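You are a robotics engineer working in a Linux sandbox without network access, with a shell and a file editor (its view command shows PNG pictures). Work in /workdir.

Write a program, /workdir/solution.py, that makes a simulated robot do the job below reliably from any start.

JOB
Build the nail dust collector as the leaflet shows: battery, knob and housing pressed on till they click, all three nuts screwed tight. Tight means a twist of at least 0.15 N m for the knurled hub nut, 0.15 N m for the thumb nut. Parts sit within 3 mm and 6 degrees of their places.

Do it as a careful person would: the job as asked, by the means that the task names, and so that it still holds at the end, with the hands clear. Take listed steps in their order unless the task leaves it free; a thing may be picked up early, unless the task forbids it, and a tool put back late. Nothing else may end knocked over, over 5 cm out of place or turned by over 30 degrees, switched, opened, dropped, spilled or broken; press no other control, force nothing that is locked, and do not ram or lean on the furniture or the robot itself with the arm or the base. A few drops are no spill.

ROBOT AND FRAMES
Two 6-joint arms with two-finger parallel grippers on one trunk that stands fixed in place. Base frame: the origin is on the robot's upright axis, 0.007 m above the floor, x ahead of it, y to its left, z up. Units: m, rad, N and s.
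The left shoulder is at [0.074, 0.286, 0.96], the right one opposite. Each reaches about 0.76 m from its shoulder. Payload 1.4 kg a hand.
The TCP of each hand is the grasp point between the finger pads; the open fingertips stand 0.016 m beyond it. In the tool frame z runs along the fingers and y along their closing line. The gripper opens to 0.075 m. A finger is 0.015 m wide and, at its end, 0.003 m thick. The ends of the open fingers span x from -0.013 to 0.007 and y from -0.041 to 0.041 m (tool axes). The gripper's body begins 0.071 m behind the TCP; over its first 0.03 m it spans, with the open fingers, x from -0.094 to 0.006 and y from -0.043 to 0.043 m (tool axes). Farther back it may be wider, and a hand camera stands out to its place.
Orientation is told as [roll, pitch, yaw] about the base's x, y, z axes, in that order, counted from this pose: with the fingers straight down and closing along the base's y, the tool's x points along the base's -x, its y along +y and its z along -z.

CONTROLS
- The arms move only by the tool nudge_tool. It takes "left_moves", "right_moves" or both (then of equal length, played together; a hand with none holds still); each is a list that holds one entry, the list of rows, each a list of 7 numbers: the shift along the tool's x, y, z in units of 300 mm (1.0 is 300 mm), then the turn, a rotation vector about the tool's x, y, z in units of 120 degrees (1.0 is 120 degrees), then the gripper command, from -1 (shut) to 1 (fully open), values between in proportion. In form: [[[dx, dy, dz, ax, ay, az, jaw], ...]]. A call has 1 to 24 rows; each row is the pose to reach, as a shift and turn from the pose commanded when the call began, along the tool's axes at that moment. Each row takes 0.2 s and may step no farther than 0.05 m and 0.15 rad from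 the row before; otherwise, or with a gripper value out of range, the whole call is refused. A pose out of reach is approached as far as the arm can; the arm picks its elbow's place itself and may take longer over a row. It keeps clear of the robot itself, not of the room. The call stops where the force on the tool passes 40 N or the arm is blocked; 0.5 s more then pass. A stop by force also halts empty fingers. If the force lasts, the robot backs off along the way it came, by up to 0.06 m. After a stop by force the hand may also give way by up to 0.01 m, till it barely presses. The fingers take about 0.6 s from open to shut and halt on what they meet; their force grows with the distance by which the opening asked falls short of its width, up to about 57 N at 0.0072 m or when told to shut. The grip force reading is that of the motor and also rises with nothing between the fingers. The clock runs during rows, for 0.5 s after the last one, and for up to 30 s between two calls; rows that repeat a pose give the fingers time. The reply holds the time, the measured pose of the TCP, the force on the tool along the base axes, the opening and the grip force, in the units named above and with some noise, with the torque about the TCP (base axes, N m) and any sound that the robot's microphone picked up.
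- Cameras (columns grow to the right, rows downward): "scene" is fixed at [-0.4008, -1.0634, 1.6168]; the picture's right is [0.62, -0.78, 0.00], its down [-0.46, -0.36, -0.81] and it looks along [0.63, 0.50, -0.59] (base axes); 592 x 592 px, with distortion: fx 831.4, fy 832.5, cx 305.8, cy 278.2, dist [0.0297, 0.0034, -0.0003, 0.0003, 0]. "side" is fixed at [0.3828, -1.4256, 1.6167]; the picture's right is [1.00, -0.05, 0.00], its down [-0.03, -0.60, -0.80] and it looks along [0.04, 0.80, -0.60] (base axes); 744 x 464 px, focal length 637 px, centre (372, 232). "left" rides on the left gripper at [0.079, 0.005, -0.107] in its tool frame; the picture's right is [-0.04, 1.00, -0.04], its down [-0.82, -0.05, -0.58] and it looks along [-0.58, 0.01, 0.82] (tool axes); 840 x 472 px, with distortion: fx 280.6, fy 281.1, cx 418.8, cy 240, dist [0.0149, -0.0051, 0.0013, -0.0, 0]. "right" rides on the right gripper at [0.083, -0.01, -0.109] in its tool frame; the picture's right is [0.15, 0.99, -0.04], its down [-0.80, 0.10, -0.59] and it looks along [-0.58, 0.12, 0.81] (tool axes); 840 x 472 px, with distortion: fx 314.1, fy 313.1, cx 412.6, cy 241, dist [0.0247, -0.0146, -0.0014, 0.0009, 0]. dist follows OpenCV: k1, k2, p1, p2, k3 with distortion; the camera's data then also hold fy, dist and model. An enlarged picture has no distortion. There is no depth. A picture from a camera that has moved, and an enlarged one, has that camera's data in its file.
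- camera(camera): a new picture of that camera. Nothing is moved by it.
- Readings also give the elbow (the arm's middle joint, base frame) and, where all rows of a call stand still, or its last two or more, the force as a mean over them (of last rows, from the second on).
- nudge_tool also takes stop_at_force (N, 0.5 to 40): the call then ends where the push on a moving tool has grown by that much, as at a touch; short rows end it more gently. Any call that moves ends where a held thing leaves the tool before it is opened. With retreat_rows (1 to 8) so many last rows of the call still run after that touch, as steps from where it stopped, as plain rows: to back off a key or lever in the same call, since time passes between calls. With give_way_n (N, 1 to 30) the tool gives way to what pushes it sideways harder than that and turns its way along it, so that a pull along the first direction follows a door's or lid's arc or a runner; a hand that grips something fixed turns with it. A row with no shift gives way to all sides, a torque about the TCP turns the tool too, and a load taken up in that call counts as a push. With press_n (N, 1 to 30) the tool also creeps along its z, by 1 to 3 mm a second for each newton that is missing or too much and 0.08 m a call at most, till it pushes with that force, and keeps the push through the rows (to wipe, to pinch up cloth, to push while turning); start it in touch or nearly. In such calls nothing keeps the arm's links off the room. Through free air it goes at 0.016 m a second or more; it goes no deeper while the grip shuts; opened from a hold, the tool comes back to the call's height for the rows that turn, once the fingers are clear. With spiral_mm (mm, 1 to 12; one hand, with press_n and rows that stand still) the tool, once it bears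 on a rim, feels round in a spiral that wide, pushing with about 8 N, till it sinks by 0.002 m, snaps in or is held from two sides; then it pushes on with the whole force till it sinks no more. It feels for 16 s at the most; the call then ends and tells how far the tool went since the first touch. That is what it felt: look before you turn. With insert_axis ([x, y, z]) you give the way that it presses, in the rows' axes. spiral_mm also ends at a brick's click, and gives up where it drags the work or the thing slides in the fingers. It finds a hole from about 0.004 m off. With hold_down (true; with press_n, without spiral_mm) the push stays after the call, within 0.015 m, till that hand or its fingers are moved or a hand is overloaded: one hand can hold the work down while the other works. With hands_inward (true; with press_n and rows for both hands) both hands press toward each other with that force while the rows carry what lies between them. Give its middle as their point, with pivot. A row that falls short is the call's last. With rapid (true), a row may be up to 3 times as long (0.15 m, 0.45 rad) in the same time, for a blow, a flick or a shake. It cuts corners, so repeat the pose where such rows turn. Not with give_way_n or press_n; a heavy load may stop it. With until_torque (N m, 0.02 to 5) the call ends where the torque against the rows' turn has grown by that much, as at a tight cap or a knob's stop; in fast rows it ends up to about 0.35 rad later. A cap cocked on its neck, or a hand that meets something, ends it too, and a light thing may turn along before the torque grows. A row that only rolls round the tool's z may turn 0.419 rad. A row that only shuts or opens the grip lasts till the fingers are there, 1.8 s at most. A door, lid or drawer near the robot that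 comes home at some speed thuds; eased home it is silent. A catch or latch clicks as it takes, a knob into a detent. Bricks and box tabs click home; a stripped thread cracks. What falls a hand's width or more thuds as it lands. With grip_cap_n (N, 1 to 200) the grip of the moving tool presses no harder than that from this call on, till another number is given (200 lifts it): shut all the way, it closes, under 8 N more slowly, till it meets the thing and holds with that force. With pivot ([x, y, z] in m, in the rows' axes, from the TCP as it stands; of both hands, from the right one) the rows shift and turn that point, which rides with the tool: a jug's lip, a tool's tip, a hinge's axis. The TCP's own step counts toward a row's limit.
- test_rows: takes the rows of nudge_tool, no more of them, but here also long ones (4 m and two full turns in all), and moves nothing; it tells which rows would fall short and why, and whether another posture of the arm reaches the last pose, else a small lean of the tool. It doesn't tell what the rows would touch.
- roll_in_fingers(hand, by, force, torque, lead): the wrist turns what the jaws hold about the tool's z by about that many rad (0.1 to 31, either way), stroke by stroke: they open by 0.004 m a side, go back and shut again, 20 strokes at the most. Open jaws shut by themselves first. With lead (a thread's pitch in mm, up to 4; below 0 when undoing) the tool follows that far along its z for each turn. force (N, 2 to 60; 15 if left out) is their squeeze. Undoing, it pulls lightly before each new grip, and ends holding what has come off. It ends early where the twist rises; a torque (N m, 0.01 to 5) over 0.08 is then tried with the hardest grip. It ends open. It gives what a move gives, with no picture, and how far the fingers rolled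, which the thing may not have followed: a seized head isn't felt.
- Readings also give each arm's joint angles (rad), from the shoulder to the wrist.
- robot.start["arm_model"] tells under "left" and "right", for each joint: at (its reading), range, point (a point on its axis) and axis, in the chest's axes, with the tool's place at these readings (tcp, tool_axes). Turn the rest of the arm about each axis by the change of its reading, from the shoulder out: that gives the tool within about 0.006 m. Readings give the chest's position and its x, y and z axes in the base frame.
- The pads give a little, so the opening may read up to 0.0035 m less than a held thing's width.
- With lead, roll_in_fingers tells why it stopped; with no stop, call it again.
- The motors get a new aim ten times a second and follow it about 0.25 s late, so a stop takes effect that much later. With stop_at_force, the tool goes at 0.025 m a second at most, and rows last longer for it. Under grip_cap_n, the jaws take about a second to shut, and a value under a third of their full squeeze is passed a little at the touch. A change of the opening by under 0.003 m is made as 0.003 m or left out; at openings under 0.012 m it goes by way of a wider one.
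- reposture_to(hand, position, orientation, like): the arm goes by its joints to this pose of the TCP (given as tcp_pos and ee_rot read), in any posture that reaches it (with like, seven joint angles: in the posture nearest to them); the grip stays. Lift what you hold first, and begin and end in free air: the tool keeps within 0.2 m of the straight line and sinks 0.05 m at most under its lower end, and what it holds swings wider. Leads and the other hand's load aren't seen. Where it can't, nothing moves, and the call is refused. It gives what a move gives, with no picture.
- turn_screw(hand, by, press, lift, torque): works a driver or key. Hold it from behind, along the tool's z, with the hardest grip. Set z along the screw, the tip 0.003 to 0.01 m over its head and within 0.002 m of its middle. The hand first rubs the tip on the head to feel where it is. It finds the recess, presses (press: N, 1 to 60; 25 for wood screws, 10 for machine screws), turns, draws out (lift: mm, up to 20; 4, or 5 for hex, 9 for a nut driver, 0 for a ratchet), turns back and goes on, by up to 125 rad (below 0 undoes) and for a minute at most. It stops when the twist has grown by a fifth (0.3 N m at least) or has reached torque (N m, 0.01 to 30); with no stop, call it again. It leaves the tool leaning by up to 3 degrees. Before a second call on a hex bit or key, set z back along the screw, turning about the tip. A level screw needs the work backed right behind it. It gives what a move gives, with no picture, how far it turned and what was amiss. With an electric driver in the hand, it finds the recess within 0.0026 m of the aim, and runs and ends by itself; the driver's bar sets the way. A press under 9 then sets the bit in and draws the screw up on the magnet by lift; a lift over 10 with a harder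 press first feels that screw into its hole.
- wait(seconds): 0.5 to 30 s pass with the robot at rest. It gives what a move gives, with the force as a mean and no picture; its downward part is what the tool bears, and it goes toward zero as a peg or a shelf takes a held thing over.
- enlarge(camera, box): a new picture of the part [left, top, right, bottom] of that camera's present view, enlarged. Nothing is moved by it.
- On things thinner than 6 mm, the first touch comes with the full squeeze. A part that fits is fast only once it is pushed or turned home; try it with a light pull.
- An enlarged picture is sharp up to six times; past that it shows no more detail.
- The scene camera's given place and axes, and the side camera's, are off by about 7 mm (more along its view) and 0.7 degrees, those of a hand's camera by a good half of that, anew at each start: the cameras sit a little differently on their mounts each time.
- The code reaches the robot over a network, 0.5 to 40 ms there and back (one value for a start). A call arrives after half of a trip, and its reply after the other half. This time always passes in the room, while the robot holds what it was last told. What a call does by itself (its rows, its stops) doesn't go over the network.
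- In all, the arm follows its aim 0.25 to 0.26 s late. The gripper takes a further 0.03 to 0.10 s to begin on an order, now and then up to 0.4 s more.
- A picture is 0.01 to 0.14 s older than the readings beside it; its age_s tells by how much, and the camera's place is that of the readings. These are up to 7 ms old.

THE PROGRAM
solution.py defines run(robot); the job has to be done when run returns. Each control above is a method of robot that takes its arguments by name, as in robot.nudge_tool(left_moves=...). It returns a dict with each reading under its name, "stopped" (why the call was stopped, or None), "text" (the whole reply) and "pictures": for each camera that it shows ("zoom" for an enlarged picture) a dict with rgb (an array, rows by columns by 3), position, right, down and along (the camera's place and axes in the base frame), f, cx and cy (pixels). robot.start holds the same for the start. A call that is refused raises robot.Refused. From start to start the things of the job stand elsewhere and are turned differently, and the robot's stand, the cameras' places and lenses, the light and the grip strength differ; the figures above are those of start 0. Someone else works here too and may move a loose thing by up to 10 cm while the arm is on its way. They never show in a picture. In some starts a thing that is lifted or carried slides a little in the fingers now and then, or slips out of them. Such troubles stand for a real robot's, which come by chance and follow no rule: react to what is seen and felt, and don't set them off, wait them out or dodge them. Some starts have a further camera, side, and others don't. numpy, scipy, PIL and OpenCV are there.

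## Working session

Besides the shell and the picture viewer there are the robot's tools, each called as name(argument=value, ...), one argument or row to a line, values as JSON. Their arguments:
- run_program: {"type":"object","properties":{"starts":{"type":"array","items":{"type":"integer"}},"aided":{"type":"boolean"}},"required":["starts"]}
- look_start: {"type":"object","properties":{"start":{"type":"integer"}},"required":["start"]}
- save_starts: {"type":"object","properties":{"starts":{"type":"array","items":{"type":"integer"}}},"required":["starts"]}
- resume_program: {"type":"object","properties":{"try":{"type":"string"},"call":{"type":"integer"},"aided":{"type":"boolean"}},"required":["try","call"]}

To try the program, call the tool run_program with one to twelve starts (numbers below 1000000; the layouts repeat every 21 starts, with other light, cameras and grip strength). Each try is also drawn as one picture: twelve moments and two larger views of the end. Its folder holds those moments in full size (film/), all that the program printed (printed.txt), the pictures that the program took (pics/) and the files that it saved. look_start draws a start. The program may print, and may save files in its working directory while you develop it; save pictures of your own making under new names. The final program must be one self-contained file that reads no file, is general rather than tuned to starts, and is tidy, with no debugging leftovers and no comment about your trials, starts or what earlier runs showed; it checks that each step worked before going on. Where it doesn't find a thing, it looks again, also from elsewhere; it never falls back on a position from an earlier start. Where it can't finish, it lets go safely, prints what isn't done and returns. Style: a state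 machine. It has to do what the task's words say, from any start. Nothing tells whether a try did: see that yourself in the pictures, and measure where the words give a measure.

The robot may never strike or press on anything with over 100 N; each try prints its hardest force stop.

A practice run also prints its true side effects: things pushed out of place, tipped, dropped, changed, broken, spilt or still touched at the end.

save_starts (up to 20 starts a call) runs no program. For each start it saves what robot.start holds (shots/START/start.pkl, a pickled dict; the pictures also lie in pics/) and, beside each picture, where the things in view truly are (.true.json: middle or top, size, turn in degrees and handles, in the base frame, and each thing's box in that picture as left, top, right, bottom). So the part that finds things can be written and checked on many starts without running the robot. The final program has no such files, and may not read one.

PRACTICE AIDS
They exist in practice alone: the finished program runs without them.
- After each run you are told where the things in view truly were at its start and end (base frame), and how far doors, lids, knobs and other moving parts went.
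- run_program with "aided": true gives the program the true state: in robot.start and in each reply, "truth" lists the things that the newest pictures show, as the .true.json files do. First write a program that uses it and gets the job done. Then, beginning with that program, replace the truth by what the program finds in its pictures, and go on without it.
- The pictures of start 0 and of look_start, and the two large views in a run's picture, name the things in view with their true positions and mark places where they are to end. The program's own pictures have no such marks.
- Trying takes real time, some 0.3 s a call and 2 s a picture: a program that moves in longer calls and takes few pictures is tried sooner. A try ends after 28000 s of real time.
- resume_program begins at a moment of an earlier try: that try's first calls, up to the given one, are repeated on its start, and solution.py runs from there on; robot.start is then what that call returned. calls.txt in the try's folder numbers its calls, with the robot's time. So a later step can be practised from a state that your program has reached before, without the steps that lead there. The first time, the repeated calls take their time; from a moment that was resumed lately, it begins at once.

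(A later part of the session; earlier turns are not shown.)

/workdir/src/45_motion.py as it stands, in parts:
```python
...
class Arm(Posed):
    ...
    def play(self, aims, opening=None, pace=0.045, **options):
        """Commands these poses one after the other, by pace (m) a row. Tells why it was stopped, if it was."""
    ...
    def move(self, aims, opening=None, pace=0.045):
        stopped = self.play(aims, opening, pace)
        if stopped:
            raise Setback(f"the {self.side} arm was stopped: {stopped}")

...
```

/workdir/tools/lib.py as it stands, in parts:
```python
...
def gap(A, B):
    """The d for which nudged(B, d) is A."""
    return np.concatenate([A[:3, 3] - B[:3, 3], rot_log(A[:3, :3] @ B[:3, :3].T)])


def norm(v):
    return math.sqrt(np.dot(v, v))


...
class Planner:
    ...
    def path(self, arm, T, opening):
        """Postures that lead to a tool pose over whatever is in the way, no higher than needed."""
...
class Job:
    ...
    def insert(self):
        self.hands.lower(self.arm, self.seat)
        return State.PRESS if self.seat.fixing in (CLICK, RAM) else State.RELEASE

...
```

run_program(
  starts=[232,233,235,239,240,242,244,245,248,249,250,251],
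  aided=true,
)

```text
start 232: the program ran to its end; ended at 1325 s after 1055 calls; force stops 0; side effects: none; picture: runs/025_start232/film.png
truly, at the start (base frame, m): collector chassis middle [0.595, -0.165, 0.769], turned -85.0 degrees; fan damper middle [0.39, 0.033, 0.762], turned 138.0 degrees; fan damper middle [0.34, 0.22, 0.754], turned -130.0 degrees; fan damper middle [0.469, 0.363, 0.754], turned 167.0 degrees; fan damper middle [0.405, 0.273, 0.754], turned -132.0 degrees; fan motor middle [0.452, -0.219, 0.771], turned -13.0 degrees; impeller middle [0.483, 0.04, 0.765], turned 70.0 degrees; pleated filter middle [0.671, -0.353, 0.769], turned 91.0 degrees; top grille middle [0.677, -0.501, 0.765], turned 12.0 degrees; battery pack middle [0.415, -0.33, 0.77], turned -173.0 degrees; speed knob middle [0.424, -0.111, 0.756], turned -150.0 degrees; knurled hub nut middle [0.504, -0.584, 0.762], turned -157.0 degrees; fan housing middle [0.567, 0.185, 0.8], turned -80.0 degrees; thumb nut middle [0.593, -0.627, 0.755], turned 60.0 degrees; thumb nut middle [0.459, -0.5, 0.763], turned -103.0 degrees; fan board middle [0.534, 0.112, 0.752], turned -84.0 degrees
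truly, at the end (base frame, m): collector chassis middle [0.505, -0.181, 0.769], turned -85.0 degrees; fan damper middle [0.462, -0.12, 0.765], turned 134.0 degrees; fan damper middle [0.537, -0.113, 0.765], turned 174.0 degrees; fan damper middle [0.545, -0.189, 0.765], turned 104.0 degrees; fan damper middle [0.469, -0.196, 0.765], turned -129.0 degrees; fan motor middle [0.503, -0.154, 0.793], turned 6.0 degrees; impeller middle [0.503, -0.155, 0.796], turned 66.0 degrees; pleated filter middle [0.503, -0.154, 0.833], turned 96.0 degrees; top grille middle [0.504, -0.154, 0.839], turned 95.0 degrees; battery pack middle [0.536, -0.243, 0.787], turned -85.0 degrees; speed knob middle [0.477, -0.249, 0.789], turned -154.0 degrees; knurled hub nut middle [0.503, -0.154, 0.81], turned 156.0 degrees; fan housing middle [0.503, -0.154, 0.803], turned -84.0 degrees; thumb nut middle [0.57, -0.148, 0.841], turned -11.0 degrees; thumb nut middle [0.436, -0.161, 0.841], turned 164.0 degrees; fan board middle [0.534, 0.112, 0.752], turned -84.0 degrees
The dust collector is built.

start 233: the program ran to its end; ended at 1211 s after 950 calls; force stops 0; side effects: none; picture: runs/025_start233/film.png
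truly, at the start (base frame, m): collector chassis middle [0.498, -0.21, 0.764], turned -99.0 degrees; fan damper middle [0.379, -0.095, 0.749], turned 70.0 degrees; fan damper middle [0.344, -0.218, 0.749], turned 175.0 degrees; fan damper middle [0.356, 0.141, 0.749], turned 153.0 degrees; fan damper middle [0.346, -0.034, 0.756], turned 99.0 degrees; fan motor middle [0.42, 0.026, 0.774], turned -180.0 degrees; impeller middle [0.584, -0.043, 0.76], turned 90.0 degrees; pleated filter middle [0.484, -0.396, 0.764], turned 74.0 degrees; top grille middle [0.469, -0.62, 0.76], turned -144.0 degrees; battery pack middle [0.238, -0.509, 0.764], turned 169.0 degrees; speed knob middle [0.312, -0.255, 0.751], turned 59.0 degrees; knurled hub nut middle [0.291, -0.417, 0.757], turned -159.0 degrees; fan housing middle [0.588, 0.146, 0.794], turned -100.0 degrees; thumb nut middle [0.385, -0.235, 0.749], turned 51.0 degrees; thumb nut middle [0.312, -0.655, 0.749], turned -85.0 degrees; filter board middle [0.418, -0.472, 0.747], turned -101.0 degrees
truly, at the end (base frame, m): collector chassis middle [0.497, -0.208, 0.764], turned -100.0 degrees; fan damper middle [0.471, -0.138, 0.76], turned 88.0 degrees; fan damper middle [0.546, -0.151, 0.76], turned 178.0 degrees; fan damper middle [0.533, -0.226, 0.76], turned 88.0 degrees; fan damper middle [0.458, -0.213, 0.76], turned 89.0 degrees; fan motor middle [0.502, -0.182, 0.787], turned 171.0 degrees; impeller middle [0.502, -0.183, 0.791], turned 79.0 degrees; pleated filter middle [0.501, -0.182, 0.827], turned 80.0 degrees; top grille middle [0.502, -0.182, 0.834], turned 80.0 degrees; battery pack middle [0.511, -0.276, 0.782], turned 80.0 degrees; speed knob middle [0.453, -0.266, 0.783], turned 78.0 degrees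; knurled hub nut middle [0.502, -0.182, 0.805], turned -91.0 degrees; fan housing middle [0.502, -0.182, 0.798], turned -100.0 degrees; thumb nut middle [0.435, -0.171, 0.835], turned -178.0 degrees; thumb nut middle [0.568, -0.193, 0.835], turned -30.0 degrees; filter board middle [0.418, -0.472, 0.747], turned -101.0 degrees
INSERT: the right arm was stopped: stopped in row 4 (right hand): the held thing left the tool; the commanded pose is now the measured one
INSERT: the right arm was stopped: stopped in row 4 (right hand): the held thing left the tool; the commanded pose is now the measured one
CHECK: the thumb nut does not sit in its place
The dust collector is built.

start 235: the program ran to its end; ended at 1247 s after 989 calls; force stops 0; side effects: none; picture: runs/025_start235/film.png
truly, at the start (base frame, m): collector chassis middle [0.467, -0.175, 0.754], turned -81.0 degrees; fan damper middle [0.348, -0.048, 0.748], turned -39.0 degrees; fan damper middle [0.272, 0.083, 0.748], turned -9.0 degrees; fan damper middle [0.321, 0.247, 0.739], turned 123.0 degrees; fan damper middle [0.28, -0.001, 0.748], turned 99.0 degrees; fan motor middle [0.305, -0.166, 0.756], turned -120.0 degrees; impeller middle [0.502, 0.009, 0.751], turned 10.0 degrees; pleated filter middle [0.524, -0.373, 0.754], turned 6.0 degrees; top grille middle [0.567, -0.52, 0.751], turned -70.0 degrees; battery pack middle [0.439, -0.394, 0.758], turned -72.0 degrees; speed knob middle [0.294, -0.464, 0.741], turned -3.0 degrees; knurled hub nut middle [0.363, -0.294, 0.74], turned 122.0 degrees; fan housing middle [0.508, 0.148, 0.784], turned 25.0 degrees; thumb nut middle [0.397, -0.666, 0.74], turned 132.0 degrees; thumb nut middle [0.528, -0.653, 0.74],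 turned 153.0 degrees; fan board middle [0.408, 0.078, 0.738], turned -82.0 degrees
truly, at the end (base frame, m): collector chassis middle [0.455, -0.169, 0.754], turned -75.0 degrees; fan damper middle [0.403, -0.117, 0.75], turned -38.0 degrees; fan damper middle [0.422, -0.189, 0.75], turned -9.0 degrees; fan damper middle [0.493, -0.17, 0.75], turned 64.0 degrees; fan damper middle [0.474, -0.098, 0.75], turned 97.0 degrees; fan motor middle [0.448, -0.144, 0.777], turned -75.0 degrees; impeller middle [0.448, -0.144, 0.78], turned -1.0 degrees; pleated filter middle [0.448, -0.144, 0.816], turned 106.0 degrees; top grille middle [0.447, -0.143, 0.822], turned -74.0 degrees; battery pack middle [0.494, -0.223, 0.771], turned -75.0 degrees; speed knob middle [0.439, -0.238, 0.773], turned 42.0 degrees; knurled hub nut middle [0.448, -0.144, 0.794], turned -25.0 degrees; fan housing middle [0.448, -0.144, 0.787], turned -74.0 degrees; thumb nut middle [0.511, -0.126, 0.824], turned 37.0 degrees; thumb nut middle [0.384, -0.161, 0.823], turned 29.0 degrees; fan board middle [0.408, 0.078, 0.738], turned -82.0 degrees
INSERT: the right arm was stopped: stopped in row 4 (right hand): the held thing left the tool; the commanded pose is now the measured one
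GRASP: the thumb nut is not where it was expected
The dust collector is built.

start 239: the program ran to its end; ended at 1400 s after 1077 calls; force stops 0; side effects: none; picture: runs/025_start239/film.png
truly, at the start (base frame, m): collector chassis middle [0.458, -0.297, 0.767], turned -100.0 degrees; fan damper middle [0.322, 0.093, 0.75], turned 139.0 degrees; fan damper middle [0.61, -0.04, 0.758], turned 45.0 degrees; fan damper middle [0.353, 0.03, 0.758], turned 175.0 degrees; fan damper middle [0.392, 0.068, 0.758], turned 107.0 degrees; fan motor middle [0.442, 0.207, 0.774], turned -111.0 degrees; impeller middle [0.5, -0.092, 0.762], turned -126.0 degrees; pleated filter middle [0.475, -0.52, 0.766], turned -17.0 degrees; top grille middle [0.455, -0.674, 0.762], turned 168.0 degrees; battery pack middle [0.274, -0.438, 0.77], turned 77.0 degrees; speed knob middle [0.344, -0.271, 0.753], turned 100.0 degrees; knurled hub nut middle [0.225, -0.571, 0.759], turned -25.0 degrees; fan housing middle [0.558, 0.064, 0.799], turned 77.0 degrees; thumb nut middle [0.339, -0.333, 0.751], turned -51.0 degrees; thumb nut middle [0.214, -0.644, 0.759], turned 88.0 degrees; fan board middle [0.488, 0.003, 0.749], turned -103.0 degrees
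truly, at the end (base frame, m): collector chassis middle [0.458, -0.296, 0.767], turned -100.0 degrees; fan damper middle [0.496, -0.316, 0.762], turned 83.0 degrees; fan damper middle [0.43, -0.222, 0.762], turned 24.0 degrees; fan damper middle [0.51, -0.235, 0.762], turned 153.0 degrees; fan damper middle [0.416, -0.302, 0.762], turned 28.0 degrees; fan motor middle [0.463, -0.269, 0.792], turned -99.0 degrees; impeller middle [0.463, -0.269, 0.795], turned -130.0 degrees; pleated filter middle [0.464, -0.268, 0.834], turned -100.0 degrees; top grille middle [0.463, -0.269, 0.841], turned -100.0 degrees; battery pack middle [0.472, -0.369, 0.785], turned 80.0 degrees; speed knob middle [0.41, -0.358, 0.787], turned 106.0 degrees; knurled hub nut middle [0.463, -0.269, 0.811], turned -48.0 degrees; fan housing middle [0.463, -0.268, 0.803], turned 80.0 degrees; thumb nut middle [0.392, -0.256, 0.843], turned -48.0 degrees; thumb nut middle [0.534, -0.281, 0.843], turned 105.0 degrees; filter board middle [0.366, -0.564, 0.749], turned -108.0 degrees
APPROACH: the damper is not where it was expected
GRASP: the damper has slid between the fingers
INSERT: the right arm was stopped: stopped in row 4 (right hand): the held thing left the tool; the commanded pose is now the measured one
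INSERT: the right arm was stopped: stopped in row 4 (right hand): the held thing left the tool; the commanded pose is now the measured one
CARRY: the right arm was stopped: stopped in row 6 (right hand): the held thing left the tool; the commanded pose is now the measured one
The dust collector is built.

start 240: the program ran to its end; ended at 1583 s after 1190 calls; force stops 0; side effects: none; picture: runs/025_start240/film.png
truly, at the start (base frame, m): collector chassis middle [0.535, -0.074, 0.76], turned -88.0 degrees; fan damper middle [0.479, 0.384, 0.744], turned 44.0 degrees; fan damper middle [0.56, 0.353, 0.744], turned -161.0 degrees; fan damper middle [0.381, 0.165, 0.744], turned 59.0 degrees; fan damper middle [0.653, -0.023, 0.744], turned -109.0 degrees; fan motor middle [0.486, 0.13, 0.769], turned -21.0 degrees; impeller middle [0.642, 0.08, 0.756], turned -135.0 degrees; pleated filter middle [0.553, -0.337, 0.76], turned 95.0 degrees; top grille middle [0.525, -0.481, 0.756], turned -112.0 degrees; battery pack middle [0.432, -0.236, 0.755], turned -10.0 degrees; speed knob middle [0.438, 0.018, 0.747], turned 24.0 degrees; knurled hub nut middle [0.371, -0.264, 0.745], turned 51.0 degrees; fan housing middle [0.617, 0.244, 0.789], turned -165.0 degrees; thumb nut middle [0.437, -0.172, 0.745], turned 39.0 degrees; thumb nut middle [0.378, -0.344, 0.754], turned -86.0 degrees; fan board middle [0.556, 0.188, 0.743], turned -93.0 degrees
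truly, at the end (base frame, m): collector chassis middle [0.526, -0.063, 0.76], turned -99.0 degrees; fan damper middle [0.562, -0.08, 0.756], turned -46.0 degrees; fan damper middle [0.488, -0.069, 0.756], turned -128.0 degrees; fan damper middle [0.499, 0.005, 0.756], turned 16.0 degrees; fan damper middle [0.572, -0.006, 0.756], turned -40.0 degrees; fan motor middle [0.53, -0.038, 0.783], turned -98.0 degrees; impeller middle [0.53, -0.038, 0.786], turned -176.0 degrees; pleated filter middle [0.53, -0.038, 0.821], turned 82.0 degrees; top grille middle [0.531, -0.038, 0.828], turned -98.0 degrees; battery pack middle [0.541, -0.129, 0.777], turned 81.0 degrees; speed knob middle [0.484, -0.121, 0.779], turned 35.0 degrees; knurled hub nut middle [0.53, -0.038, 0.8], turned -38.0 degrees; fan housing middle [0.53, -0.038, 0.793], turned 82.0 degrees; thumb nut middle [0.595, -0.047, 0.829], turned -177.0 degrees; thumb nut middle [0.465, -0.028, 0.829], turned 77.0 degrees; filter board middle [0.489, -0.406, 0.743], turned -87.0 degrees
GRASP: the damper has slid between the fingers
GRASP: the damper has slid between the fingers
INSERT: the right arm was stopped: stopped in row 3 (right hand): the held thing left the tool; the commanded pose is now the measured one
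CARRY: the right arm was stopped: stopped in row 1 (right hand): the held thing left the tool; the commanded pose is now the measured one
The dust collector is built.

start 242: the program ran to its end; ended at 1460 s after 1138 calls; force stops 0; side effects: none; picture: runs/025_start242/film.png
truly, at the start (base frame, m): collector chassis middle [0.573, -0.085, 0.758], turned -83.0 degrees; fan damper middle [0.326, 0.274, 0.75], turned -91.0 degrees; fan damper middle [0.348, 0.212, 0.75], turned 20.0 degrees; fan damper middle [0.369, 0.07, 0.75], turned -178.0 degrees; fan damper middle [0.392, 0.309, 0.75], turned -44.0 degrees; fan motor middle [0.453, 0.075, 0.768], turned 72.0 degrees; impeller middle [0.572, 0.09, 0.753], turned -117.0 degrees; pleated filter middle [0.646, -0.285, 0.757], turned 112.0 degrees; top grille middle [0.717, -0.463, 0.753], turned -113.0 degrees; battery pack middle [0.434, -0.274, 0.761], turned -158.0 degrees; speed knob middle [0.543, -0.225, 0.752], turned 124.0 degrees; knurled hub nut middle [0.466, -0.472, 0.75], turned -4.0 degrees; fan housing middle [0.551, 0.25, 0.789], turned 30.0 degrees; thumb nut middle [0.615, -0.565, 0.743], turned -5.0 degrees; thumb nut middle [0.481, -0.328, 0.751], turned 49.0 degrees; fan board middle [0.485, 0.177, 0.74], turned -80.0 degrees
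truly, at the end (base frame, m): collector chassis middle [0.452, -0.095, 0.758], turned -76.0 degrees; fan damper middle [0.416, -0.117, 0.754], turned -110.0 degrees; fan damper middle [0.473, -0.02, 0.754], turned -8.0 degrees; fan damper middle [0.397, -0.04, 0.754], turned 156.0 degrees; fan damper middle [0.493, -0.097, 0.754], turned -159.0 degrees; fan motor middle [0.445, -0.068, 0.782], turned 105.0 degrees; impeller middle [0.445, -0.069, 0.786], turned -150.0 degrees; pleated filter middle [0.445, -0.069, 0.824], turned 105.0 degrees; top grille middle [0.446, -0.068, 0.831], turned -76.0 degrees; battery pack middle [0.493, -0.154, 0.776], turned -76.0 degrees; speed knob middle [0.434, -0.169, 0.778], turned -172.0 degrees; knurled hub nut middle [0.445, -0.068, 0.801], turned -95.0 degrees; fan housing middle [0.445, -0.068, 0.793], turned -75.0 degrees; thumb nut middle [0.377, -0.086, 0.832], turned -101.0 degrees; thumb nut middle [0.513, -0.051, 0.832], turned -71.0 degrees; fan board middle [0.485, 0.177, 0.74], turned -80.0 degrees
GRASP: the right arm was stopped: stopped in row 3 (right hand): the held thing left the tool; the commanded pose is now the measured one
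GRASP: the motor has slipped out of the fingers
The dust collector is built.

start 244: the program ran to its end; ended at 1401 s after 1037 calls; force stops 0; side effects: none; picture: runs/025_start244/film.png
truly, at the start (base frame, m): collector chassis middle [0.508, -0.253, 0.755], turned -107.0 degrees; fan damper middle [0.368, 0.06, 0.738], turned 116.0 degrees; fan damper middle [0.342, -0.009, 0.738], turned -50.0 degrees; fan damper middle [0.35, -0.184, 0.738], turned 46.0 degrees; fan damper middle [0.35, -0.224, 0.738], turned 171.0 degrees; fan motor middle [0.491, -0.029, 0.765], turned -114.0 degrees; impeller middle [0.605, -0.054, 0.75], turned 140.0 degrees; pleated filter middle [0.465, -0.452, 0.754], turned 92.0 degrees; top grille middle [0.517, -0.614, 0.75], turned 58.0 degrees; battery pack middle [0.37, -0.449, 0.758], turned -41.0 degrees; speed knob middle [0.293, -0.494, 0.749], turned -56.0 degrees; knurled hub nut middle [0.259, -0.508, 0.739], turned -141.0 degrees; fan housing middle [0.6, 0.081, 0.787], turned 77.0 degrees; thumb nut middle [0.381, -0.251, 0.739], turned 160.0 degrees; thumb nut middle [0.313, -0.578, 0.748], turned 22.0 degrees; filter board middle [0.425, -0.535, 0.737], turned -89.0 degrees
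truly, at the end (base frame, m): collector chassis middle [0.508, -0.252, 0.755], turned -107.0 degrees; fan damper middle [0.544, -0.276, 0.75], turned 39.0 degrees; fan damper middle [0.465, -0.252, 0.75], turned -81.0 degrees; fan damper middle [0.489, -0.173, 0.75], turned 81.0 degrees; fan damper middle [0.568, -0.197, 0.75], turned 163.0 degrees; fan motor middle [0.517, -0.225, 0.78], turned -106.0 degrees; impeller middle [0.517, -0.225, 0.784], turned 118.0 degrees; pleated filter middle [0.517, -0.225, 0.823], turned 73.0 degrees; top grille middle [0.517, -0.225, 0.83], turned 74.0 degrees; battery pack middle [0.513, -0.327, 0.774], turned 73.0 degrees; speed knob middle [0.453, -0.308, 0.776], turned -27.0 degrees; knurled hub nut middle [0.517, -0.225, 0.799], turned 169.0 degrees; fan housing middle [0.517, -0.225, 0.791], turned 73.0 degrees; thumb nut middle [0.447, -0.204, 0.832], turned 47.0 degrees; thumb nut middle [0.586, -0.246, 0.832], turned -44.0 degrees; filter board middle [0.425, -0.535, 0.737], turned -89.0 degrees
The dust collector is built.

start 245: the program ran to its end; ended at 1588 s after 1189 calls; force stops 0; side effects: none; picture: runs/025_start245/film.png
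truly, at the start (base frame, m): collector chassis middle [0.577, -0.194, 0.769], turned -98.0 degrees; fan damper middle [0.539, 0.193, 0.76], turned -123.0 degrees; fan damper middle [0.479, 0.087, 0.76], turned -177.0 degrees; fan damper middle [0.409, 0.131, 0.753], turned 85.0 degrees; fan damper middle [0.433, 0.107, 0.76], turned -92.0 degrees; fan motor middle [0.454, -0.084, 0.776], turned -17.0 degrees; impeller middle [0.655, -0.006, 0.763], turned -130.0 degrees; pleated filter middle [0.616, -0.442, 0.767], turned -18.0 degrees; top grille middle [0.582, -0.598, 0.763], turned 54.0 degrees; battery pack middle [0.42, -0.322, 0.772], turned -143.0 degrees; speed knob middle [0.431, -0.2, 0.755], turned -107.0 degrees; knurled hub nut middle [0.457, -0.496, 0.76], turned 73.0 degrees; fan housing middle [0.678, 0.133, 0.8], turned -90.0 degrees; thumb nut middle [0.326, -0.537, 0.753], turned -4.0 degrees; thumb nut middle [0.362, -0.635, 0.753], turned 34.0 degrees; fan board middle [0.561, 0.081, 0.75], turned -96.0 degrees
truly, at the end (base frame, m): collector chassis middle [0.577, -0.193, 0.769], turned -98.0 degrees; fan damper middle [0.616, -0.212, 0.764], turned -138.0 degrees; fan damper middle [0.547, -0.119, 0.764], turned 159.0 degrees; fan damper middle [0.535, -0.199, 0.764], turned 164.0 degrees; fan damper middle [0.628, -0.131, 0.764], turned -59.0 degrees; fan motor middle [0.581, -0.165, 0.794], turned -8.0 degrees; impeller middle [0.582, -0.166, 0.797], turned -113.0 degrees; pleated filter middle [0.581, -0.165, 0.836], turned 82.0 degrees; top grille middle [0.582, -0.165, 0.843], turned 82.0 degrees; battery pack middle [0.593, -0.266, 0.787], turned 82.0 degrees; speed knob middle [0.531, -0.256, 0.789], turned -100.0 degrees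; knurled hub nut middle [0.581, -0.165, 0.813], turned -32.0 degrees; fan housing middle [0.581, -0.165, 0.805], turned -98.0 degrees; thumb nut middle [0.51, -0.155, 0.845], turned -84.0 degrees; thumb nut middle [0.653, -0.176, 0.845], turned -52.0 degrees; filter board middle [0.507, -0.466, 0.75], turned -96.0 degrees
The dust collector is built.

start 248: the program ran to its end; ended at 1320 s after 997 calls; force stops 0; side effects: none; picture: runs/025_start248/film.png
truly, at the start (base frame, m): collector chassis middle [0.528, -0.163, 0.766], turned -99.0 degrees; fan damper middle [0.54, 0.29, 0.751], turned 127.0 degrees; fan damper middle [0.386, -0.092, 0.751], turned -157.0 degrees; fan damper middle [0.496, 0.32, 0.751], turned -36.0 degrees; fan damper middle [0.385, 0.301, 0.751], turned -152.0 degrees; fan motor middle [0.42, 0.17, 0.775], turned -121.0 degrees; impeller middle [0.626, 0.011, 0.762], turned 117.0 degrees; pleated filter middle [0.566, -0.361, 0.765], turned -77.0 degrees; top grille middle [0.622, -0.549, 0.762], turned 5.0 degrees; battery pack middle [0.416, -0.429, 0.769], turned 95.0 degrees; speed knob middle [0.367, -0.186, 0.753], turned -93.0 degrees; knurled hub nut middle [0.409, -0.135, 0.751], turned 151.0 degrees; fan housing middle [0.63, 0.157, 0.796], turned 102.0 degrees; thumb nut middle [0.353, -0.64, 0.752], turned -115.0 degrees; thumb nut middle [0.564, -0.654, 0.752], turned -88.0 degrees; fan board middle [0.532, 0.106, 0.749], turned -95.0 degrees
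truly, at the end (base frame, m): collector chassis middle [0.529, -0.162, 0.766], turned -99.0 degrees; fan damper middle [0.577, -0.104, 0.762], turned 88.0 degrees; fan damper middle [0.502, -0.092, 0.762], turned -138.0 degrees; fan damper middle [0.565, -0.18, 0.762], turned -114.0 degrees; fan damper middle [0.49, -0.167, 0.762], turned 160.0 degrees; fan motor middle [0.533, -0.136, 0.79], turned 172.0 degrees; impeller middle [0.533, -0.136, 0.793], turned 110.0 degrees; pleated filter middle [0.534, -0.136, 0.829], turned -99.0 degrees; top grille middle [0.533, -0.136, 0.836], turned 81.0 degrees; battery pack middle [0.543, -0.23, 0.783], turned -99.0 degrees; speed knob middle [0.485, -0.22, 0.786], turned -87.0 degrees; knurled hub nut middle [0.533, -0.136, 0.807], turned -141.0 degrees; fan housing middle [0.533, -0.136, 0.8], turned 81.0 degrees; thumb nut middle [0.467, -0.126, 0.837], turned -11.0 degrees; thumb nut middle [0.6, -0.146, 0.837], turned 4.0 degrees; filter board middle [0.499, -0.443, 0.749], turned -86.0 degrees
The dust collector is built.

start 249: the program ran to its end; ended at 1508 s after 1167 calls; force stops 0; side effects: none; picture: runs/025_start249/film.png
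truly, at the start (base frame, m): collector chassis middle [0.609, -0.087, 0.755], turned -97.0 degrees; fan damper middle [0.473, 0.191, 0.747], turned 14.0 degrees; fan damper middle [0.404, 0.092, 0.739], turned 74.0 degrees; fan damper middle [0.443, 0.241, 0.747], turned 7.0 degrees; fan damper middle [0.396, 0.013, 0.739], turned 68.0 degrees; fan motor middle [0.515, 0.099, 0.765], turned -44.0 degrees; impeller middle [0.66, 0.083, 0.751], turned -138.0 degrees; pleated filter middle [0.639, -0.293, 0.755], turned 82.0 degrees; top grille middle [0.638, -0.456, 0.751], turned -46.0 degrees; battery pack middle [0.415, -0.275, 0.756], turned 180.0 degrees; speed knob middle [0.433, -0.119, 0.742], turned -177.0 degrees; knurled hub nut middle [0.51, -0.241, 0.748], turned -156.0 degrees; fan housing middle [0.566, 0.243, 0.785], turned 102.0 degrees; thumb nut middle [0.471, -0.273, 0.748], turned -176.0 degrees; thumb nut middle [0.435, -0.552, 0.74], turned -125.0 degrees; fan board middle [0.546, 0.182, 0.738], turned -81.0 degrees
truly, at the end (base frame, m): collector chassis middle [0.497, -0.092, 0.755], turned -86.0 degrees; fan damper middle [0.46, -0.107, 0.751], turned -68.0 degrees; fan damper middle [0.531, -0.024, 0.751], turned 101.0 degrees; fan damper middle [0.537, -0.101, 0.751], turned -69.0 degrees; fan damper middle [0.453, -0.03, 0.751], turned 86.0 degrees; fan motor middle [0.495, -0.066, 0.779], turned -85.0 degrees; impeller middle [0.495, -0.066, 0.782], turned -160.0 degrees; pleated filter middle [0.495, -0.065, 0.819], turned 95.0 degrees; top grille middle [0.495, -0.066, 0.826], turned 94.0 degrees; battery pack middle [0.527, -0.156, 0.773], turned -86.0 degrees; speed knob middle [0.468, -0.16, 0.775], turned -157.0 degrees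; knurled hub nut middle [0.495, -0.066, 0.796], turned -143.0 degrees; fan housing middle [0.495, -0.066, 0.789], turned 95.0 degrees; thumb nut middle [0.563, -0.06, 0.827], turned 163.0 degrees; thumb nut middle [0.427, -0.071, 0.827], turned 9.0 degrees; fan board middle [0.546, 0.182, 0.738], turned -81.0 degrees
INSERT: the right arm was stopped: stopped in row 1 (right hand): the held thing left the tool; the commanded pose is now the measured one
RELEASE: the thumb nut is not where it was expected
The dust collector is built.

start 250: the program ran to its end; ended at 1429 s after 1063 calls; force stops 0; side effects: none; picture: runs/025_start250/film.png
truly, at the start (base frame, m): collector chassis middle [0.507, -0.207, 0.752], turned -93.0 degrees; fan damper middle [0.34, 0.068, 0.744], turned -16.0 degrees; fan damper middle [0.362, 0.105, 0.744], turned 15.0 degrees; fan damper middle [0.644, -0.12, 0.736], turned 107.0 degrees; fan damper middle [0.52, 0.247, 0.736], turned -138.0 degrees; fan motor middle [0.374, -0.274, 0.753], turned -179.0 degrees; impeller middle [0.566, -0.024, 0.747], turned 89.0 degrees; pleated filter middle [0.575, -0.395, 0.751], turned 169.0 degrees; top grille middle [0.626, -0.546, 0.747], turned -172.0 degrees; battery pack middle [0.39, -0.432, 0.755], turned 84.0 degrees; speed knob middle [0.323, -0.447, 0.739], turned -74.0 degrees; knurled hub nut middle [0.338, -0.609, 0.737], turned 118.0 degrees; fan housing middle [0.532, 0.109, 0.781], turned -176.0 degrees; thumb nut middle [0.659, -0.265, 0.737], turned -177.0 degrees; thumb nut middle [0.486, -0.693, 0.737], turned 93.0 degrees; filter board middle [0.505, -0.473, 0.735], turned -88.0 degrees
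truly, at the end (base frame, m): collector chassis middle [0.496, -0.2, 0.752], turned -86.0 degrees; fan damper middle [0.528, -0.134, 0.747], turned -27.0 degrees; fan damper middle [0.459, -0.215, 0.747], turned 74.0 degrees; fan damper middle [0.453, -0.139, 0.747], turned 90.0 degrees; fan damper middle [0.534, -0.209, 0.747], turned 79.0 degrees; fan motor middle [0.493, -0.174, 0.775], turned -175.0 degrees; impeller middle [0.494, -0.174, 0.778], turned 82.0 degrees; pleated filter middle [0.493, -0.175, 0.814], turned -85.0 degrees; top grille middle [0.493, -0.174, 0.821], turned -86.0 degrees; battery pack middle [0.525, -0.262, 0.769], turned -86.0 degrees; speed knob middle [0.467, -0.267, 0.771], turned 80.0 degrees; knurled hub nut middle [0.493, -0.174, 0.792], turned 46.0 degrees; fan housing middle [0.494, -0.174, 0.785], turned -85.0 degrees; thumb nut middle [0.427, -0.179, 0.822], turned 57.0 degrees; thumb nut middle [0.56, -0.169, 0.822], turned -8.0 degrees; filter board middle [0.505, -0.473, 0.735], turned -88.0 degrees
GRASP: the damper has slid between the fingers
The dust collector is built.

start 251: the program ran to its end; ended at 1588 s after 1181 calls; force stops 0; side effects: none; picture: runs/025_start251/film.png
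truly, at the start (base frame, m): collector chassis middle [0.535, -0.209, 0.764], turned -85.0 degrees; fan damper middle [0.538, 0.107, 0.755], turned -119.0 degrees; fan damper middle [0.469, 0.153, 0.755], turned 83.0 degrees; fan damper middle [0.58, 0.251, 0.747], turned -54.0 degrees; fan damper middle [0.431, -0.101, 0.747], turned 143.0 degrees; fan motor middle [0.518, -0.005, 0.774], turned -30.0 degrees; impeller middle [0.665, -0.008, 0.759], turned -63.0 degrees; pleated filter middle [0.448, -0.392, 0.763], turned 12.0 degrees; top grille middle [0.493, -0.554, 0.759], turned 21.0 degrees; battery pack middle [0.337, -0.339, 0.767], turned 158.0 degrees; speed knob middle [0.385, -0.185, 0.75], turned -105.0 degrees; knurled hub nut middle [0.315, -0.561, 0.756], turned 81.0 degrees; fan housing middle [0.718, 0.104, 0.795], turned -95.0 degrees; thumb nut middle [0.278, -0.471, 0.748], turned -5.0 degrees; thumb nut middle [0.36, -0.519, 0.756], turned -96.0 degrees; filter board middle [0.462, -0.482, 0.746], turned -95.0 degrees
truly, at the end (base frame, m): collector chassis middle [0.537, -0.208, 0.764], turned -86.0 degrees; fan damper middle [0.572, -0.137, 0.759], turned -153.0 degrees; fan damper middle [0.497, -0.223, 0.759], turned 86.0 degrees; fan damper middle [0.492, -0.143, 0.759], turned 144.0 degrees; fan motor middle [0.535, -0.18, 0.788], turned -86.0 degrees; impeller middle [0.535, -0.18, 0.792], turned -72.0 degrees; pleated filter middle [0.535, -0.18, 0.83], turned 95.0 degrees; top grille middle [0.536, -0.18, 0.837], turned -85.0 degrees; battery pack middle [0.568, -0.274, 0.782], turned -86.0 degrees; speed knob middle [0.506, -0.279, 0.784], turned -114.0 degrees; knurled hub nut middle [0.535, -0.18, 0.807], turned 68.0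 degrees; fan housing middle [0.535, -0.18, 0.799], turned -85.0 degrees; thumb nut middle [0.464, -0.186, 0.839], turned -27.0 degrees; thumb nut middle [0.606, -0.173, 0.839], turned -126.0 degrees; filter board middle [0.462, -0.482, 0.746], turned -95.0 degrees
INSERT: the right arm was stopped: stopped in row 4 (right hand): the held thing left the tool; the commanded pose is now the measured one
INSERT: the right arm was stopped: stopped in row 4 (right hand): the held thing left the tool; the commanded pose is now the measured one
INSERT: the right arm was stopped: stopped in row 4 (right hand): the held thing left the tool; the commanded pose is now the measured one
The dust collector is built.
```

```bash
cd /workdir && ./sm 025 8 | cut -c1-230 | sed 's/the right arm was stopped: stopped in row . (right hand)://; s/; the commanded.*//'
```

```text
025_start232 L1 [1055 p360 1325s] END 15 15  0.954 cpu 118 real 2300 motR~ knoR~ chaR~ knoR batR~ batR damR damR damL~ damR damL~ damR motR impR nutR houL~ houR griR~ griR griR~ filR~ filR griR nutR nutR
025_start233 L2 [950 p318 1211s] END 15 15  0.949 cpu 99 real 2299 knoR batR~ batR damR ! damR damR ! damR damR damR motR impR nutR houL~ houR griR griR~ filR griR nutR ! nutR
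   [162 p81 151s] insert  the held thing left the tool
   [205 p98 190s] insert  the held thing left the tool
   [694 p274 760s] check the thumb nut does not sit in its place
025_start235 L4 [989 p344 1247s] END 15 15  0.927 cpu 106 real 2246 knoR batR~ batR damR damR ! damR damR damL~ damR motR impR nutR houL~ houR griR griR~ filR griR ! nutR nutR
   [232 p115 215s] insert  the held thing left the tool
   [700 p280 786s] grasp the thumb nut is not where it was expected
025_start239 L8 [1077 p343 1400s] END 15 15  1.010 cpu 106 real 2398 knoR batR~ batR ! damR damR ! damR ! damR ! damR~ ! damR~ damR damR motL~ motR impR nutR~ nutR houL~ houR griR griR~ filR griR nutR nutR~ nutR~ nutR
   [149 p77 141s] approach the damper is not where it was expected
   [239 p108 245s] grasp the damper has slid between the fingers
   [278 p120 280s] insert  the held thing left the tool
   [290 p124 290s] insert  the held thing left the tool
   [294 p124 296s] carry  the held thing left the tool
025_start240 L9 [1190 p370 1583s] END 15 15  0.932 cpu 123 real 2628 knoR batR~ batR ! ! damR~ damL damR damL~ damR ! damR ! damR~ damR damL~ damR motL impL nutR houL griR griR~ filR griR nutR nutR
   [156 p79 153s] grasp the damper has slid between the fingers
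   [195 p90 196s] grasp the damper has slid between the fingers
   [338 p136 368s] insert  the held thing left the tool
   [342 p136 372s] carry  the held thing left the tool
025_start242 L11 [1138 p384 1460s] END 15 15  0.992 cpu 125 real 2492 knoR~ chaR~ knoR batR~ ! batR damR damL damL damL~ damR ! motR impL nutR houL griR~ griR griR~ filR griR nutR nutR~ nutR
   [163 p78 156s] grasp  the held thing left the tool
   [391 p166 403s] grasp the motor has slipped out of the fingers
025_start244 L13 [1037 p334 1401s] END 15 15  1.021 cpu 111 real 2591 knoR batR~ batR damR damR damR damR motR impR nutR houL~ houR griR griR~ filR griR nutR nutR
025_start245 L14 [1189 p370 1588s] END 15 15  1.011 cpu 124 real 2663 knoR batR~ batR~ batR damR damR damL~ damR damL~ damR motR impR~ impR nutR houL~ houR griR~ griR griR~ filR~ filR griR nutR nutR
025_start248 L17 [997 p324 1320s] END 15 15  0.947 cpu 111 real 2363 knoR batR~ batR damR damL~ damR damL~ damR damL~ damR motR impR~ impR nutR houL~ houR griR griR~ filR griR nutR nutR
025_start249 L18 [1167 p385 1508s] END 15 15  0.963 cpu 128 real 2693 knoR~ chaR~ knoR batR~ batR~ batR damR damR ! damR damL damR~ damR motL impL nutR houL griR griR~ filR griR nutR nutR ! nutR
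   [280 p122 264s] insert  the held thing left the tool
   [1019 p353 1240s] release the thumb nut is not where it was expected
025_start250 L19 [1063 p344 1429s] END 15 15  0.939 cpu 118 real 2598 knoR batR~ batR damR~ ! damR damR damR damL~ damR motR impR nutR houL~ houR griR~ griR griR~ filR griR nutR~ nutR nutR
   [186 p92 196s] grasp the damper has slid between the fingers
025_start251 L20 [1181 p375 1588s] END 15 15  1.005 cpu 121 real 2749 knoR batR~ batR damR damL~ damR damL~ damR ! damR ! damR~ damR damL~ damR ! damR motR impR~ impR nutR houL~ houR griR griR~ filR griR nutR nutR
   [295 p123 332s] insert  the held thing left the tool
   [315 p131 349s] insert  the held thing left the tool
   [409 p161 457s] insert  the held thing left the tool
```

```bash
cd /workdir && ./lg 025_233 152 172 'mv|CALL|STATE|fit|held' | cut -c1-140; echo; ./lg 025_239 268 302 'mv|CALL|STATE|fit|held' | cut -c1-140
```

```text
153 p78  mv r 3 F [-1.1 0.1 1.3] w 28.8 0.0 z 0.7624 
154 p78  mv r 10 F [-0.5 0.0 2.0] w 11.5 4.1 z 0.7623 
155 p78  mv r 10 F [-1.1 0.6 1.8] w 11.5 3.3 z 0.7623 
156 p78  mv r 3 F [0.5 0.1 -2.0] w 11.5 3.3 z 0.7902 
157 p79  STATE carry damper damper right cost 0.8 seat r 0.37 tilt 7 w 12 
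158 p79  mv r 6 F [-1.6 -1.3 0.1] w 11.5 3.7 z 0.8141 
158 p79  STATE insert damper 
159 p80  held damper ok 0.62/0.78 err [-9. -3.4 3.6] tilt 1/1 
159 p80  fit [1. -0.9 41. -13.1 17.1 0.1] lag [-0.1 -0.4 1.] F [-1.6 -1.3 0.1] 
160 p80  mv r 4 F [0.3 -0.4 0.7] w 11.5 3.5 z 0.798 
161 p81  held damper ok 0.56/0.76 err [-9.9 -3.9 3.6] tilt 0/2 
161 p81  fit [-0.7 -0.3 24.9 -1.7 5.3 0.] lag [0.1 0.2 0.1] F [0.3 -0.4 0.7] 
162 p81  mv r 4 F [1.3 0.9 0.2] w 11.3 2.7 z 0.7941 
162 p81  CALL nudge_tool | stopped in row 4 (right hand): the held thing left the tool; the commanded pose is now the measured one {} 
162 p81  SETBACK insert the right arm was stopped: stopped in row 4 (right hand): the held thing left the tool; the commanded pose is now th
162 p81  STATE recover damper 
163 p81  mv r 0 F [0.8 0.3 0.4] w 11.3 2.6 z 0.794 
164 p81  mv r 2 F [-0.1 0.6 -0.3] w 11.3 2.5 z 0.794 
165 p81  mv r 5 F [0.0 -0.1 -0.4] w 11.3 3.6 z 0.8279 
165 p81  STATE choose damper scale 0.953 cpu 30 real 283 
165 p81  STATE carry damper damper right cost 1.1 seat r 0.43 tilt 10 w 11 
166 p81  mv r 3 F [-1.6 -0.7 0.3] w 11.3 2.8 z 0.8141 
166 p81  STATE insert damper 
167 p82  held damper ok 0.51/0.77 err [-10.2 -3.9 3.8] tilt 5/3 
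167 p82  fit [-0.2 -0.4 41.2 -28.6 78.4 0.1] lag [0.1 -0. -1.9] F [-1.6 -0.7 0.3] 
168 p82  mv r 4 F [2.5 0.8 -0.3] w 11.3 2.8 z 0.795 
169 p83  held damper ok 0.57/0.77 err [-10. -3.6 4.5] tilt 1/1 
169 p83  fit [-0.7 -1. 20.8 -6.4 15.6 0.] lag [0.3 0.6 0.] F [2.5 0.8 -0.3] 
170 p83  mv r 3 F [1.2 -0.2 0.2] w 11.3 2.8 z 0.7977 
171 p84  held damper ok 0.53/0.74 err [-10.1 -3.3 4.1] tilt 0/3 
171 p84  fit [0.4 -0.8 23.4 -0.9 -0.4 -0.] lag [0. 0.8 0.2] F [1.2 -0.2 0.2] 
172 p84  mv r 4 F [0.6 0.0 -0.5] w 11.3 2.9 z 0.7964 

268 p116  mv r 10 F [0.7 2.4 3.4] w 12.4 3.5 z 0.7764 
269 p116  mv r 10 F [1.5 2.8 2.7] w 12.4 3.2 z 0.7764 
270 p116  mv r 3 F [2.6 4.2 -0.4] w 12.4 2.9 z 0.8042 
271 p117  STATE carry damper damper right cost 1.2 seat r 0.50 tilt 7 w 12 
272 p117  mv r 14 F [-0.5 0.5 -0.5] w 12.4 2.9 z 0.8153 
272 p117  STATE insert damper 
273 p118  held damper ok 0.71/0.81 err [-1.5 1.8 -1.2] tilt 0/1 
273 p118  fit [1.7 -1.1 40.5 -4.2 9.7 0.] lag [0.2 0.8 -0.] F [-0.5 0.5 -0.5] 
274 p118  mv r 4 F [0.3 -0.3 0.6] w 12.4 3.0 z 0.8021 
275 p119  held damper ok 0.69/0.81 err [-1.4 2. -1.6] tilt 0/2 
275 p119  fit [-0.2 -0. 27.1 -4.4 -3.8 -0.] lag [0.7 0.1 -1.7] F [0.3 -0.3 0.6] 
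276 p119  mv r 4 F [-0.1 -0.2 0.5] w 12.4 3.3 z 0.7985 
277 p120  held damper ok 0.71/0.81 err [-0.9 2. -1.9] tilt 0/2 
277 p120  fit [-0.6 0. 23.8 -4.4 -3. -0.] lag [1.1 -0. -1.4] F [-0.1 -0.2 0.5] 
278 p120  mv r 4 F [-0.8 -0.2 0.9] w 12.4 2.7 z 0.795 
278 p120  CALL nudge_tool | stopped in row 4 (right hand): the held thing left the tool; the commanded pose is now the measured one {} 
278 p120  SETBACK insert the right arm was stopped: stopped in row 4 (right hand): the held thing left the tool; the commanded pose is now t
278 p120  STATE recover damper 
279 p120  mv r 0 F [0.6 0.2 0.7] w 12.4 3.1 z 0.7952 
280 p120  mv r 2 F [-0.8 0.3 0.0] w 12.4 3.0 z 0.7952 
281 p120  mv r 5 F [0.8 -0.5 -1.8] w 12.4 2.8 z 0.8295 
281 p120  STATE choose damper scale 1.011 cpu 40 real 481 
281 p120  STATE carry damper damper right cost 1.2 seat r 0.35 tilt 8 w 12 
282 p120  mv r 3 F [-0.5 0.0 -0.1] w 12.4 3.1 z 0.8171 
282 p120  STATE insert damper 
283 p121  held damper ok 0.62/0.78 err [-1.2 2. -1.6] tilt 3/1 
283 p121  fit [0.8 0.3 42.1 -5.5 61.8 0.2] lag [-0.7 0.6 -1.7] F [-0.5 0. -0.1] 
284 p121  mv r 4 F [2.6 -0.1 -1.2] w 12.4 3.1 z 0.7994 
285 p122  held damper ok 0.71/0.78 err [-0.9 1.2 -1.2] tilt 0/2 
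285 p122  fit [-1.5 0.7 24.5 -3.5 -2. -0.] lag [0.3 -0.1 -1.] F [2.6 -0.1 -1.2] 
286 p122  mv r 3 F [-0.6 1.1 0.6] w 12.4 3.6 z 0.7992 
287 p123  held damper ok 0.71/0.78 err [-1.7 1.5 -1.8] tilt 0/2 
287 p123  fit [-0.2 0.1 24.8 -4.1 -5.3 -0.] lag [0.3 -0.1 -0.9] F [-0.6 1.1 0.6] 
288 p123  mv r 3 F [-0.6 -0.2 -0.1] w 12.4 2.7 z 0.7975 
289 p124  held damper ok 0.72/0.78 err [-0.8 1.5 -1.8] tilt 0/2 
289 p124  fit [0.6 -0.7 22.9 -0.2 -0.7 -0.] lag [-0.2 0.6 -1.7] F [-0.6 -0.2 -0.1] 
290 p124  mv r 4 F [0.6 0.9 0.4] w 12.4 2.7 z 0.795 
290 p124  CALL nudge_tool | stopped in row 4 (right hand): the held thing left the tool; the commanded pose is now the measured one {} 
290 p124  SETBACK insert the right arm was stopped: stopped in row 4 (right hand): the held thing left the tool; the commanded pose is now t
290 p124  STATE recover damper 
291 p124  mv r 0 F [0.2 0.0 0.6] w 12.4 3.4 z 0.7952 
292 p124  mv r 2 F [-0.4 0.4 1.0] w 12.4 3.5 z 0.7952 
293 p124  mv r 5 F [-0.4 0.5 -0.9] w 12.4 2.9 z 0.8292 
293 p124  STATE choose damper scale 1.011 cpu 41 real 501 
293 p124  STATE carry damper damper right cost 4.4 [310. -270.] r 0.35 tilt 11 w 12 
294 p124  mv r 6 F [1.2 0.3 -1.6] w 12.4 2.8 z 0.7843 
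294 p124  CALL nudge_tool | stopped in row 6 (right hand): the held thing left the tool; the commanded pose is now the measured one {} 
294 p124  SETBACK carry the right arm was stopped: stopped in row 6 (right hand): the held thing left the tool; the commanded pose is now th
294 p124  STATE recover damper 
295 p124  mv r 0 F [0.8 0.0 -0.7] w 12.4 3.3 z 0.7842 
296 p124  mv r 2 F [0.8 -0.4 -0.5] w 12.4 2.9 z 0.7842 
297 p124  mv r 5 F [-0.5 -0.2 -1.8] w 12.4 2.9 z 0.8191 
297 p124  STATE choose damper scale 1.011 cpu 41 real 509 
297 p124  STATE carry damper damper right cost 4.2 [310. -255.] r 0.25 tilt 11 w 12 
298 p124  mv r 3 F [0.1 -0.1 1.5] w 12.4 2.6 z 0.7845 
298 p124  STATE set_down damper 
299 p125  held damper ok 0.66/0.78 err [-0.5 2.4 0.1] tilt 0/2 
300 p125  mv r 4 F [-0.4 -1.0 0.0] w 12.4 2.7 z 0.7689 
301 p125  mv r 3 F [-0.1 -0.2 1.3] w 12.4 2.5 z 0.763 
302 p125  mv r 3 F [-0.3 0.4 0.5] w 22.3 0.1 z 0.7622 
```

```bash
cd /workdir && python - <<'E'
import sys; sys.path.insert(0,'tools'); from ed import *
sub('src/45_motion.py','''        stopped = self.play(aims, opening, pace)
        if stopped:
''','''        """The robot may take a light grip for a lost one. While the fingers still feel the thing, the move goes on."""
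        for _ in range(4):
            stopped = self.play(aims, opening, pace)
            if not (stopped and "left the tool" in stopped and self.opening and self.grips):
                break
            aims = aims[np.argmin([norm(gap(aim, self.reading)[:3]) for aim in aims]):]
        if stopped:
''')
E
f(){ ./lg $1 $2 $3 "$4" | cut -c1-135; echo; }; f 025_239 231 239 'mv|sight|held'; f 025_240 148 156 'mv|sight|held'; f 025_240 189 195 'mv|sight|held'; f 025_250 179 186 'mv|sight|held'
```

```text
231 p105  mv r 4 F [-0.3 1.3 0.9] w 29.8 0.0 z 0.8072 
232 p106  sight r damper ok 0.89 sh 1.00 su 2 [-0.5 -0.3 -0.6 -6.4 10.5 -26.8] err [-2. 2.9 2.2] tilt 0/0 
233 p106  mv r 5 F [-1.2 -1.7 0.4] w 29.8 0.1 z 0.7785 
234 p107  sight r damper ok 0.89 sh 1.00 su 4 [-0. 1.8 -0.2 -10.5 9.5 -74.7] err [-2.7 3.6 2.3] tilt 1/0 
235 p107  mv r 3 F [-1.7 -2.4 0.2] w 29.8 0.0 z 0.776 
236 p107  mv r 10 F [-1.8 -1.6 -0.6] w 12.6 4.4 z 0.7762 
237 p107  mv r 10 F [-1.6 -1.5 0.3] w 12.6 4.0 z 0.7762 
238 p107  mv r 3 F [-0.3 0.4 -1.7] w 12.6 4.3 z 0.8043 
239 p108  sight r damper ok 0.65 sh 0.66 su 5 [-1.8 0.2 -0.5 1.9 -3. -0.1] err [-1.4 3.5 1.8] tilt 1/0 

148 p76  mv r 6 F [3.5 1.9 -0.3] w 29.0 0.1 z 0.7871 
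149 p77  sight r damper ok 0.90 sh 1.00 su 0 [-1.2 -1.9 0.7 -0.7 0. 0.6] err [4.1 1.1 2.6] tilt 1/0 
150 p77  mv r 5 F [2.8 1.5 -0.9] w 29.0 0.0 z 0.7593 
151 p78  sight r damper ok 0.70 sh 1.00 su 0 [-0.5 -0.2 0.3 -0.1 -3.4 3.3] err [4.4 1. 2.5] tilt 1/0 
152 p78  mv r 3 F [-0.3 0.0 -0.8] w 29.0 0.0 z 0.7594 
153 p78  mv r 10 F [-2.8 -0.4 0.4] w 11.5 2.5 z 0.7623 
154 p78  mv r 10 F [-2.1 -1.3 -0.5] w 11.5 3.0 z 0.7623 
155 p78  mv r 3 F [0.1 1.0 -0.7] w 11.5 2.5 z 0.7888 
156 p79  sight r damper ok 0.62 sh 0.82 su 3 [-1.7 -0.4 0.2 2.6 -26.2 -2.7] err [5. 0.6 2.6] tilt 0/0 

189 p88  mv l 5 F [0.2 0.2 0.9] w 29.4 0.1 z 0.757 
190 p89  sight l damper ok 0.83 sh 1.00 su 2 [0.5 -0.9 0.5 -10.9 6.6 -9.] err [4.8 -1.9 0.9] tilt 0/0 
191 p89  mv l 3 F [-3.0 2.9 1.3] w 29.4 0.0 z 0.7542 
192 p89  mv l 10 F [0.5 0.4 2.6] w 11.1 2.6 z 0.7546 
193 p89  mv l 10 F [0.2 -0.9 1.6] w 11.1 2.5 z 0.7546 
194 p89  mv l 2 F [-3.3 1.5 -0.4] w 11.1 2.5 z 0.7791 
195 p90  sight l damper ok 0.65 sh 0.68 su 3 [-2.2 0.1 -0.1 -3.7 -21.1 3.4] err [4.6 -0.8 2.6] tilt 0/1 

179 p90  mv r 5 F [-0.8 -0.4 1.1] w 29.5 0.1 z 0.7616 
180 p91  sight r damper ok 0.86 sh 1.00 su 1 [0.8 -0.2 -0.3 -3.7 5.9 -9.4] err [4.1 -2. 1.4] tilt 1/0 
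181 p91  mv r 3 F [0.1 0.7 0.3] w 29.5 0.1 z 0.7585 
182 p91  mv r 10 F [-1.0 -0.4 1.1] w 10.1 7.9 z 0.7583 
182 p91  CALL nudge_tool | stopped in row 1 (right hand): the held thing left the tool; the commanded pose is now the measured one {} 
183 p91  mv r 10 F [0.4 0.4 -0.1] w 11.2 2.5 z 0.7585 
184 p91  mv r 10 F [0.8 0.3 0.0] w 11.2 2.6 z 0.7585 
185 p91  mv r 3 F [0.3 -1.0 -1.2] w 11.2 3.0 z 0.7861 
186 p92  sight r damper ok 0.79 sh 0.62 su 4 [1.8 0.1 0.3 -0.7 17.5 0.2] err [3.3 -0.6 2.] tilt 3/0 
```

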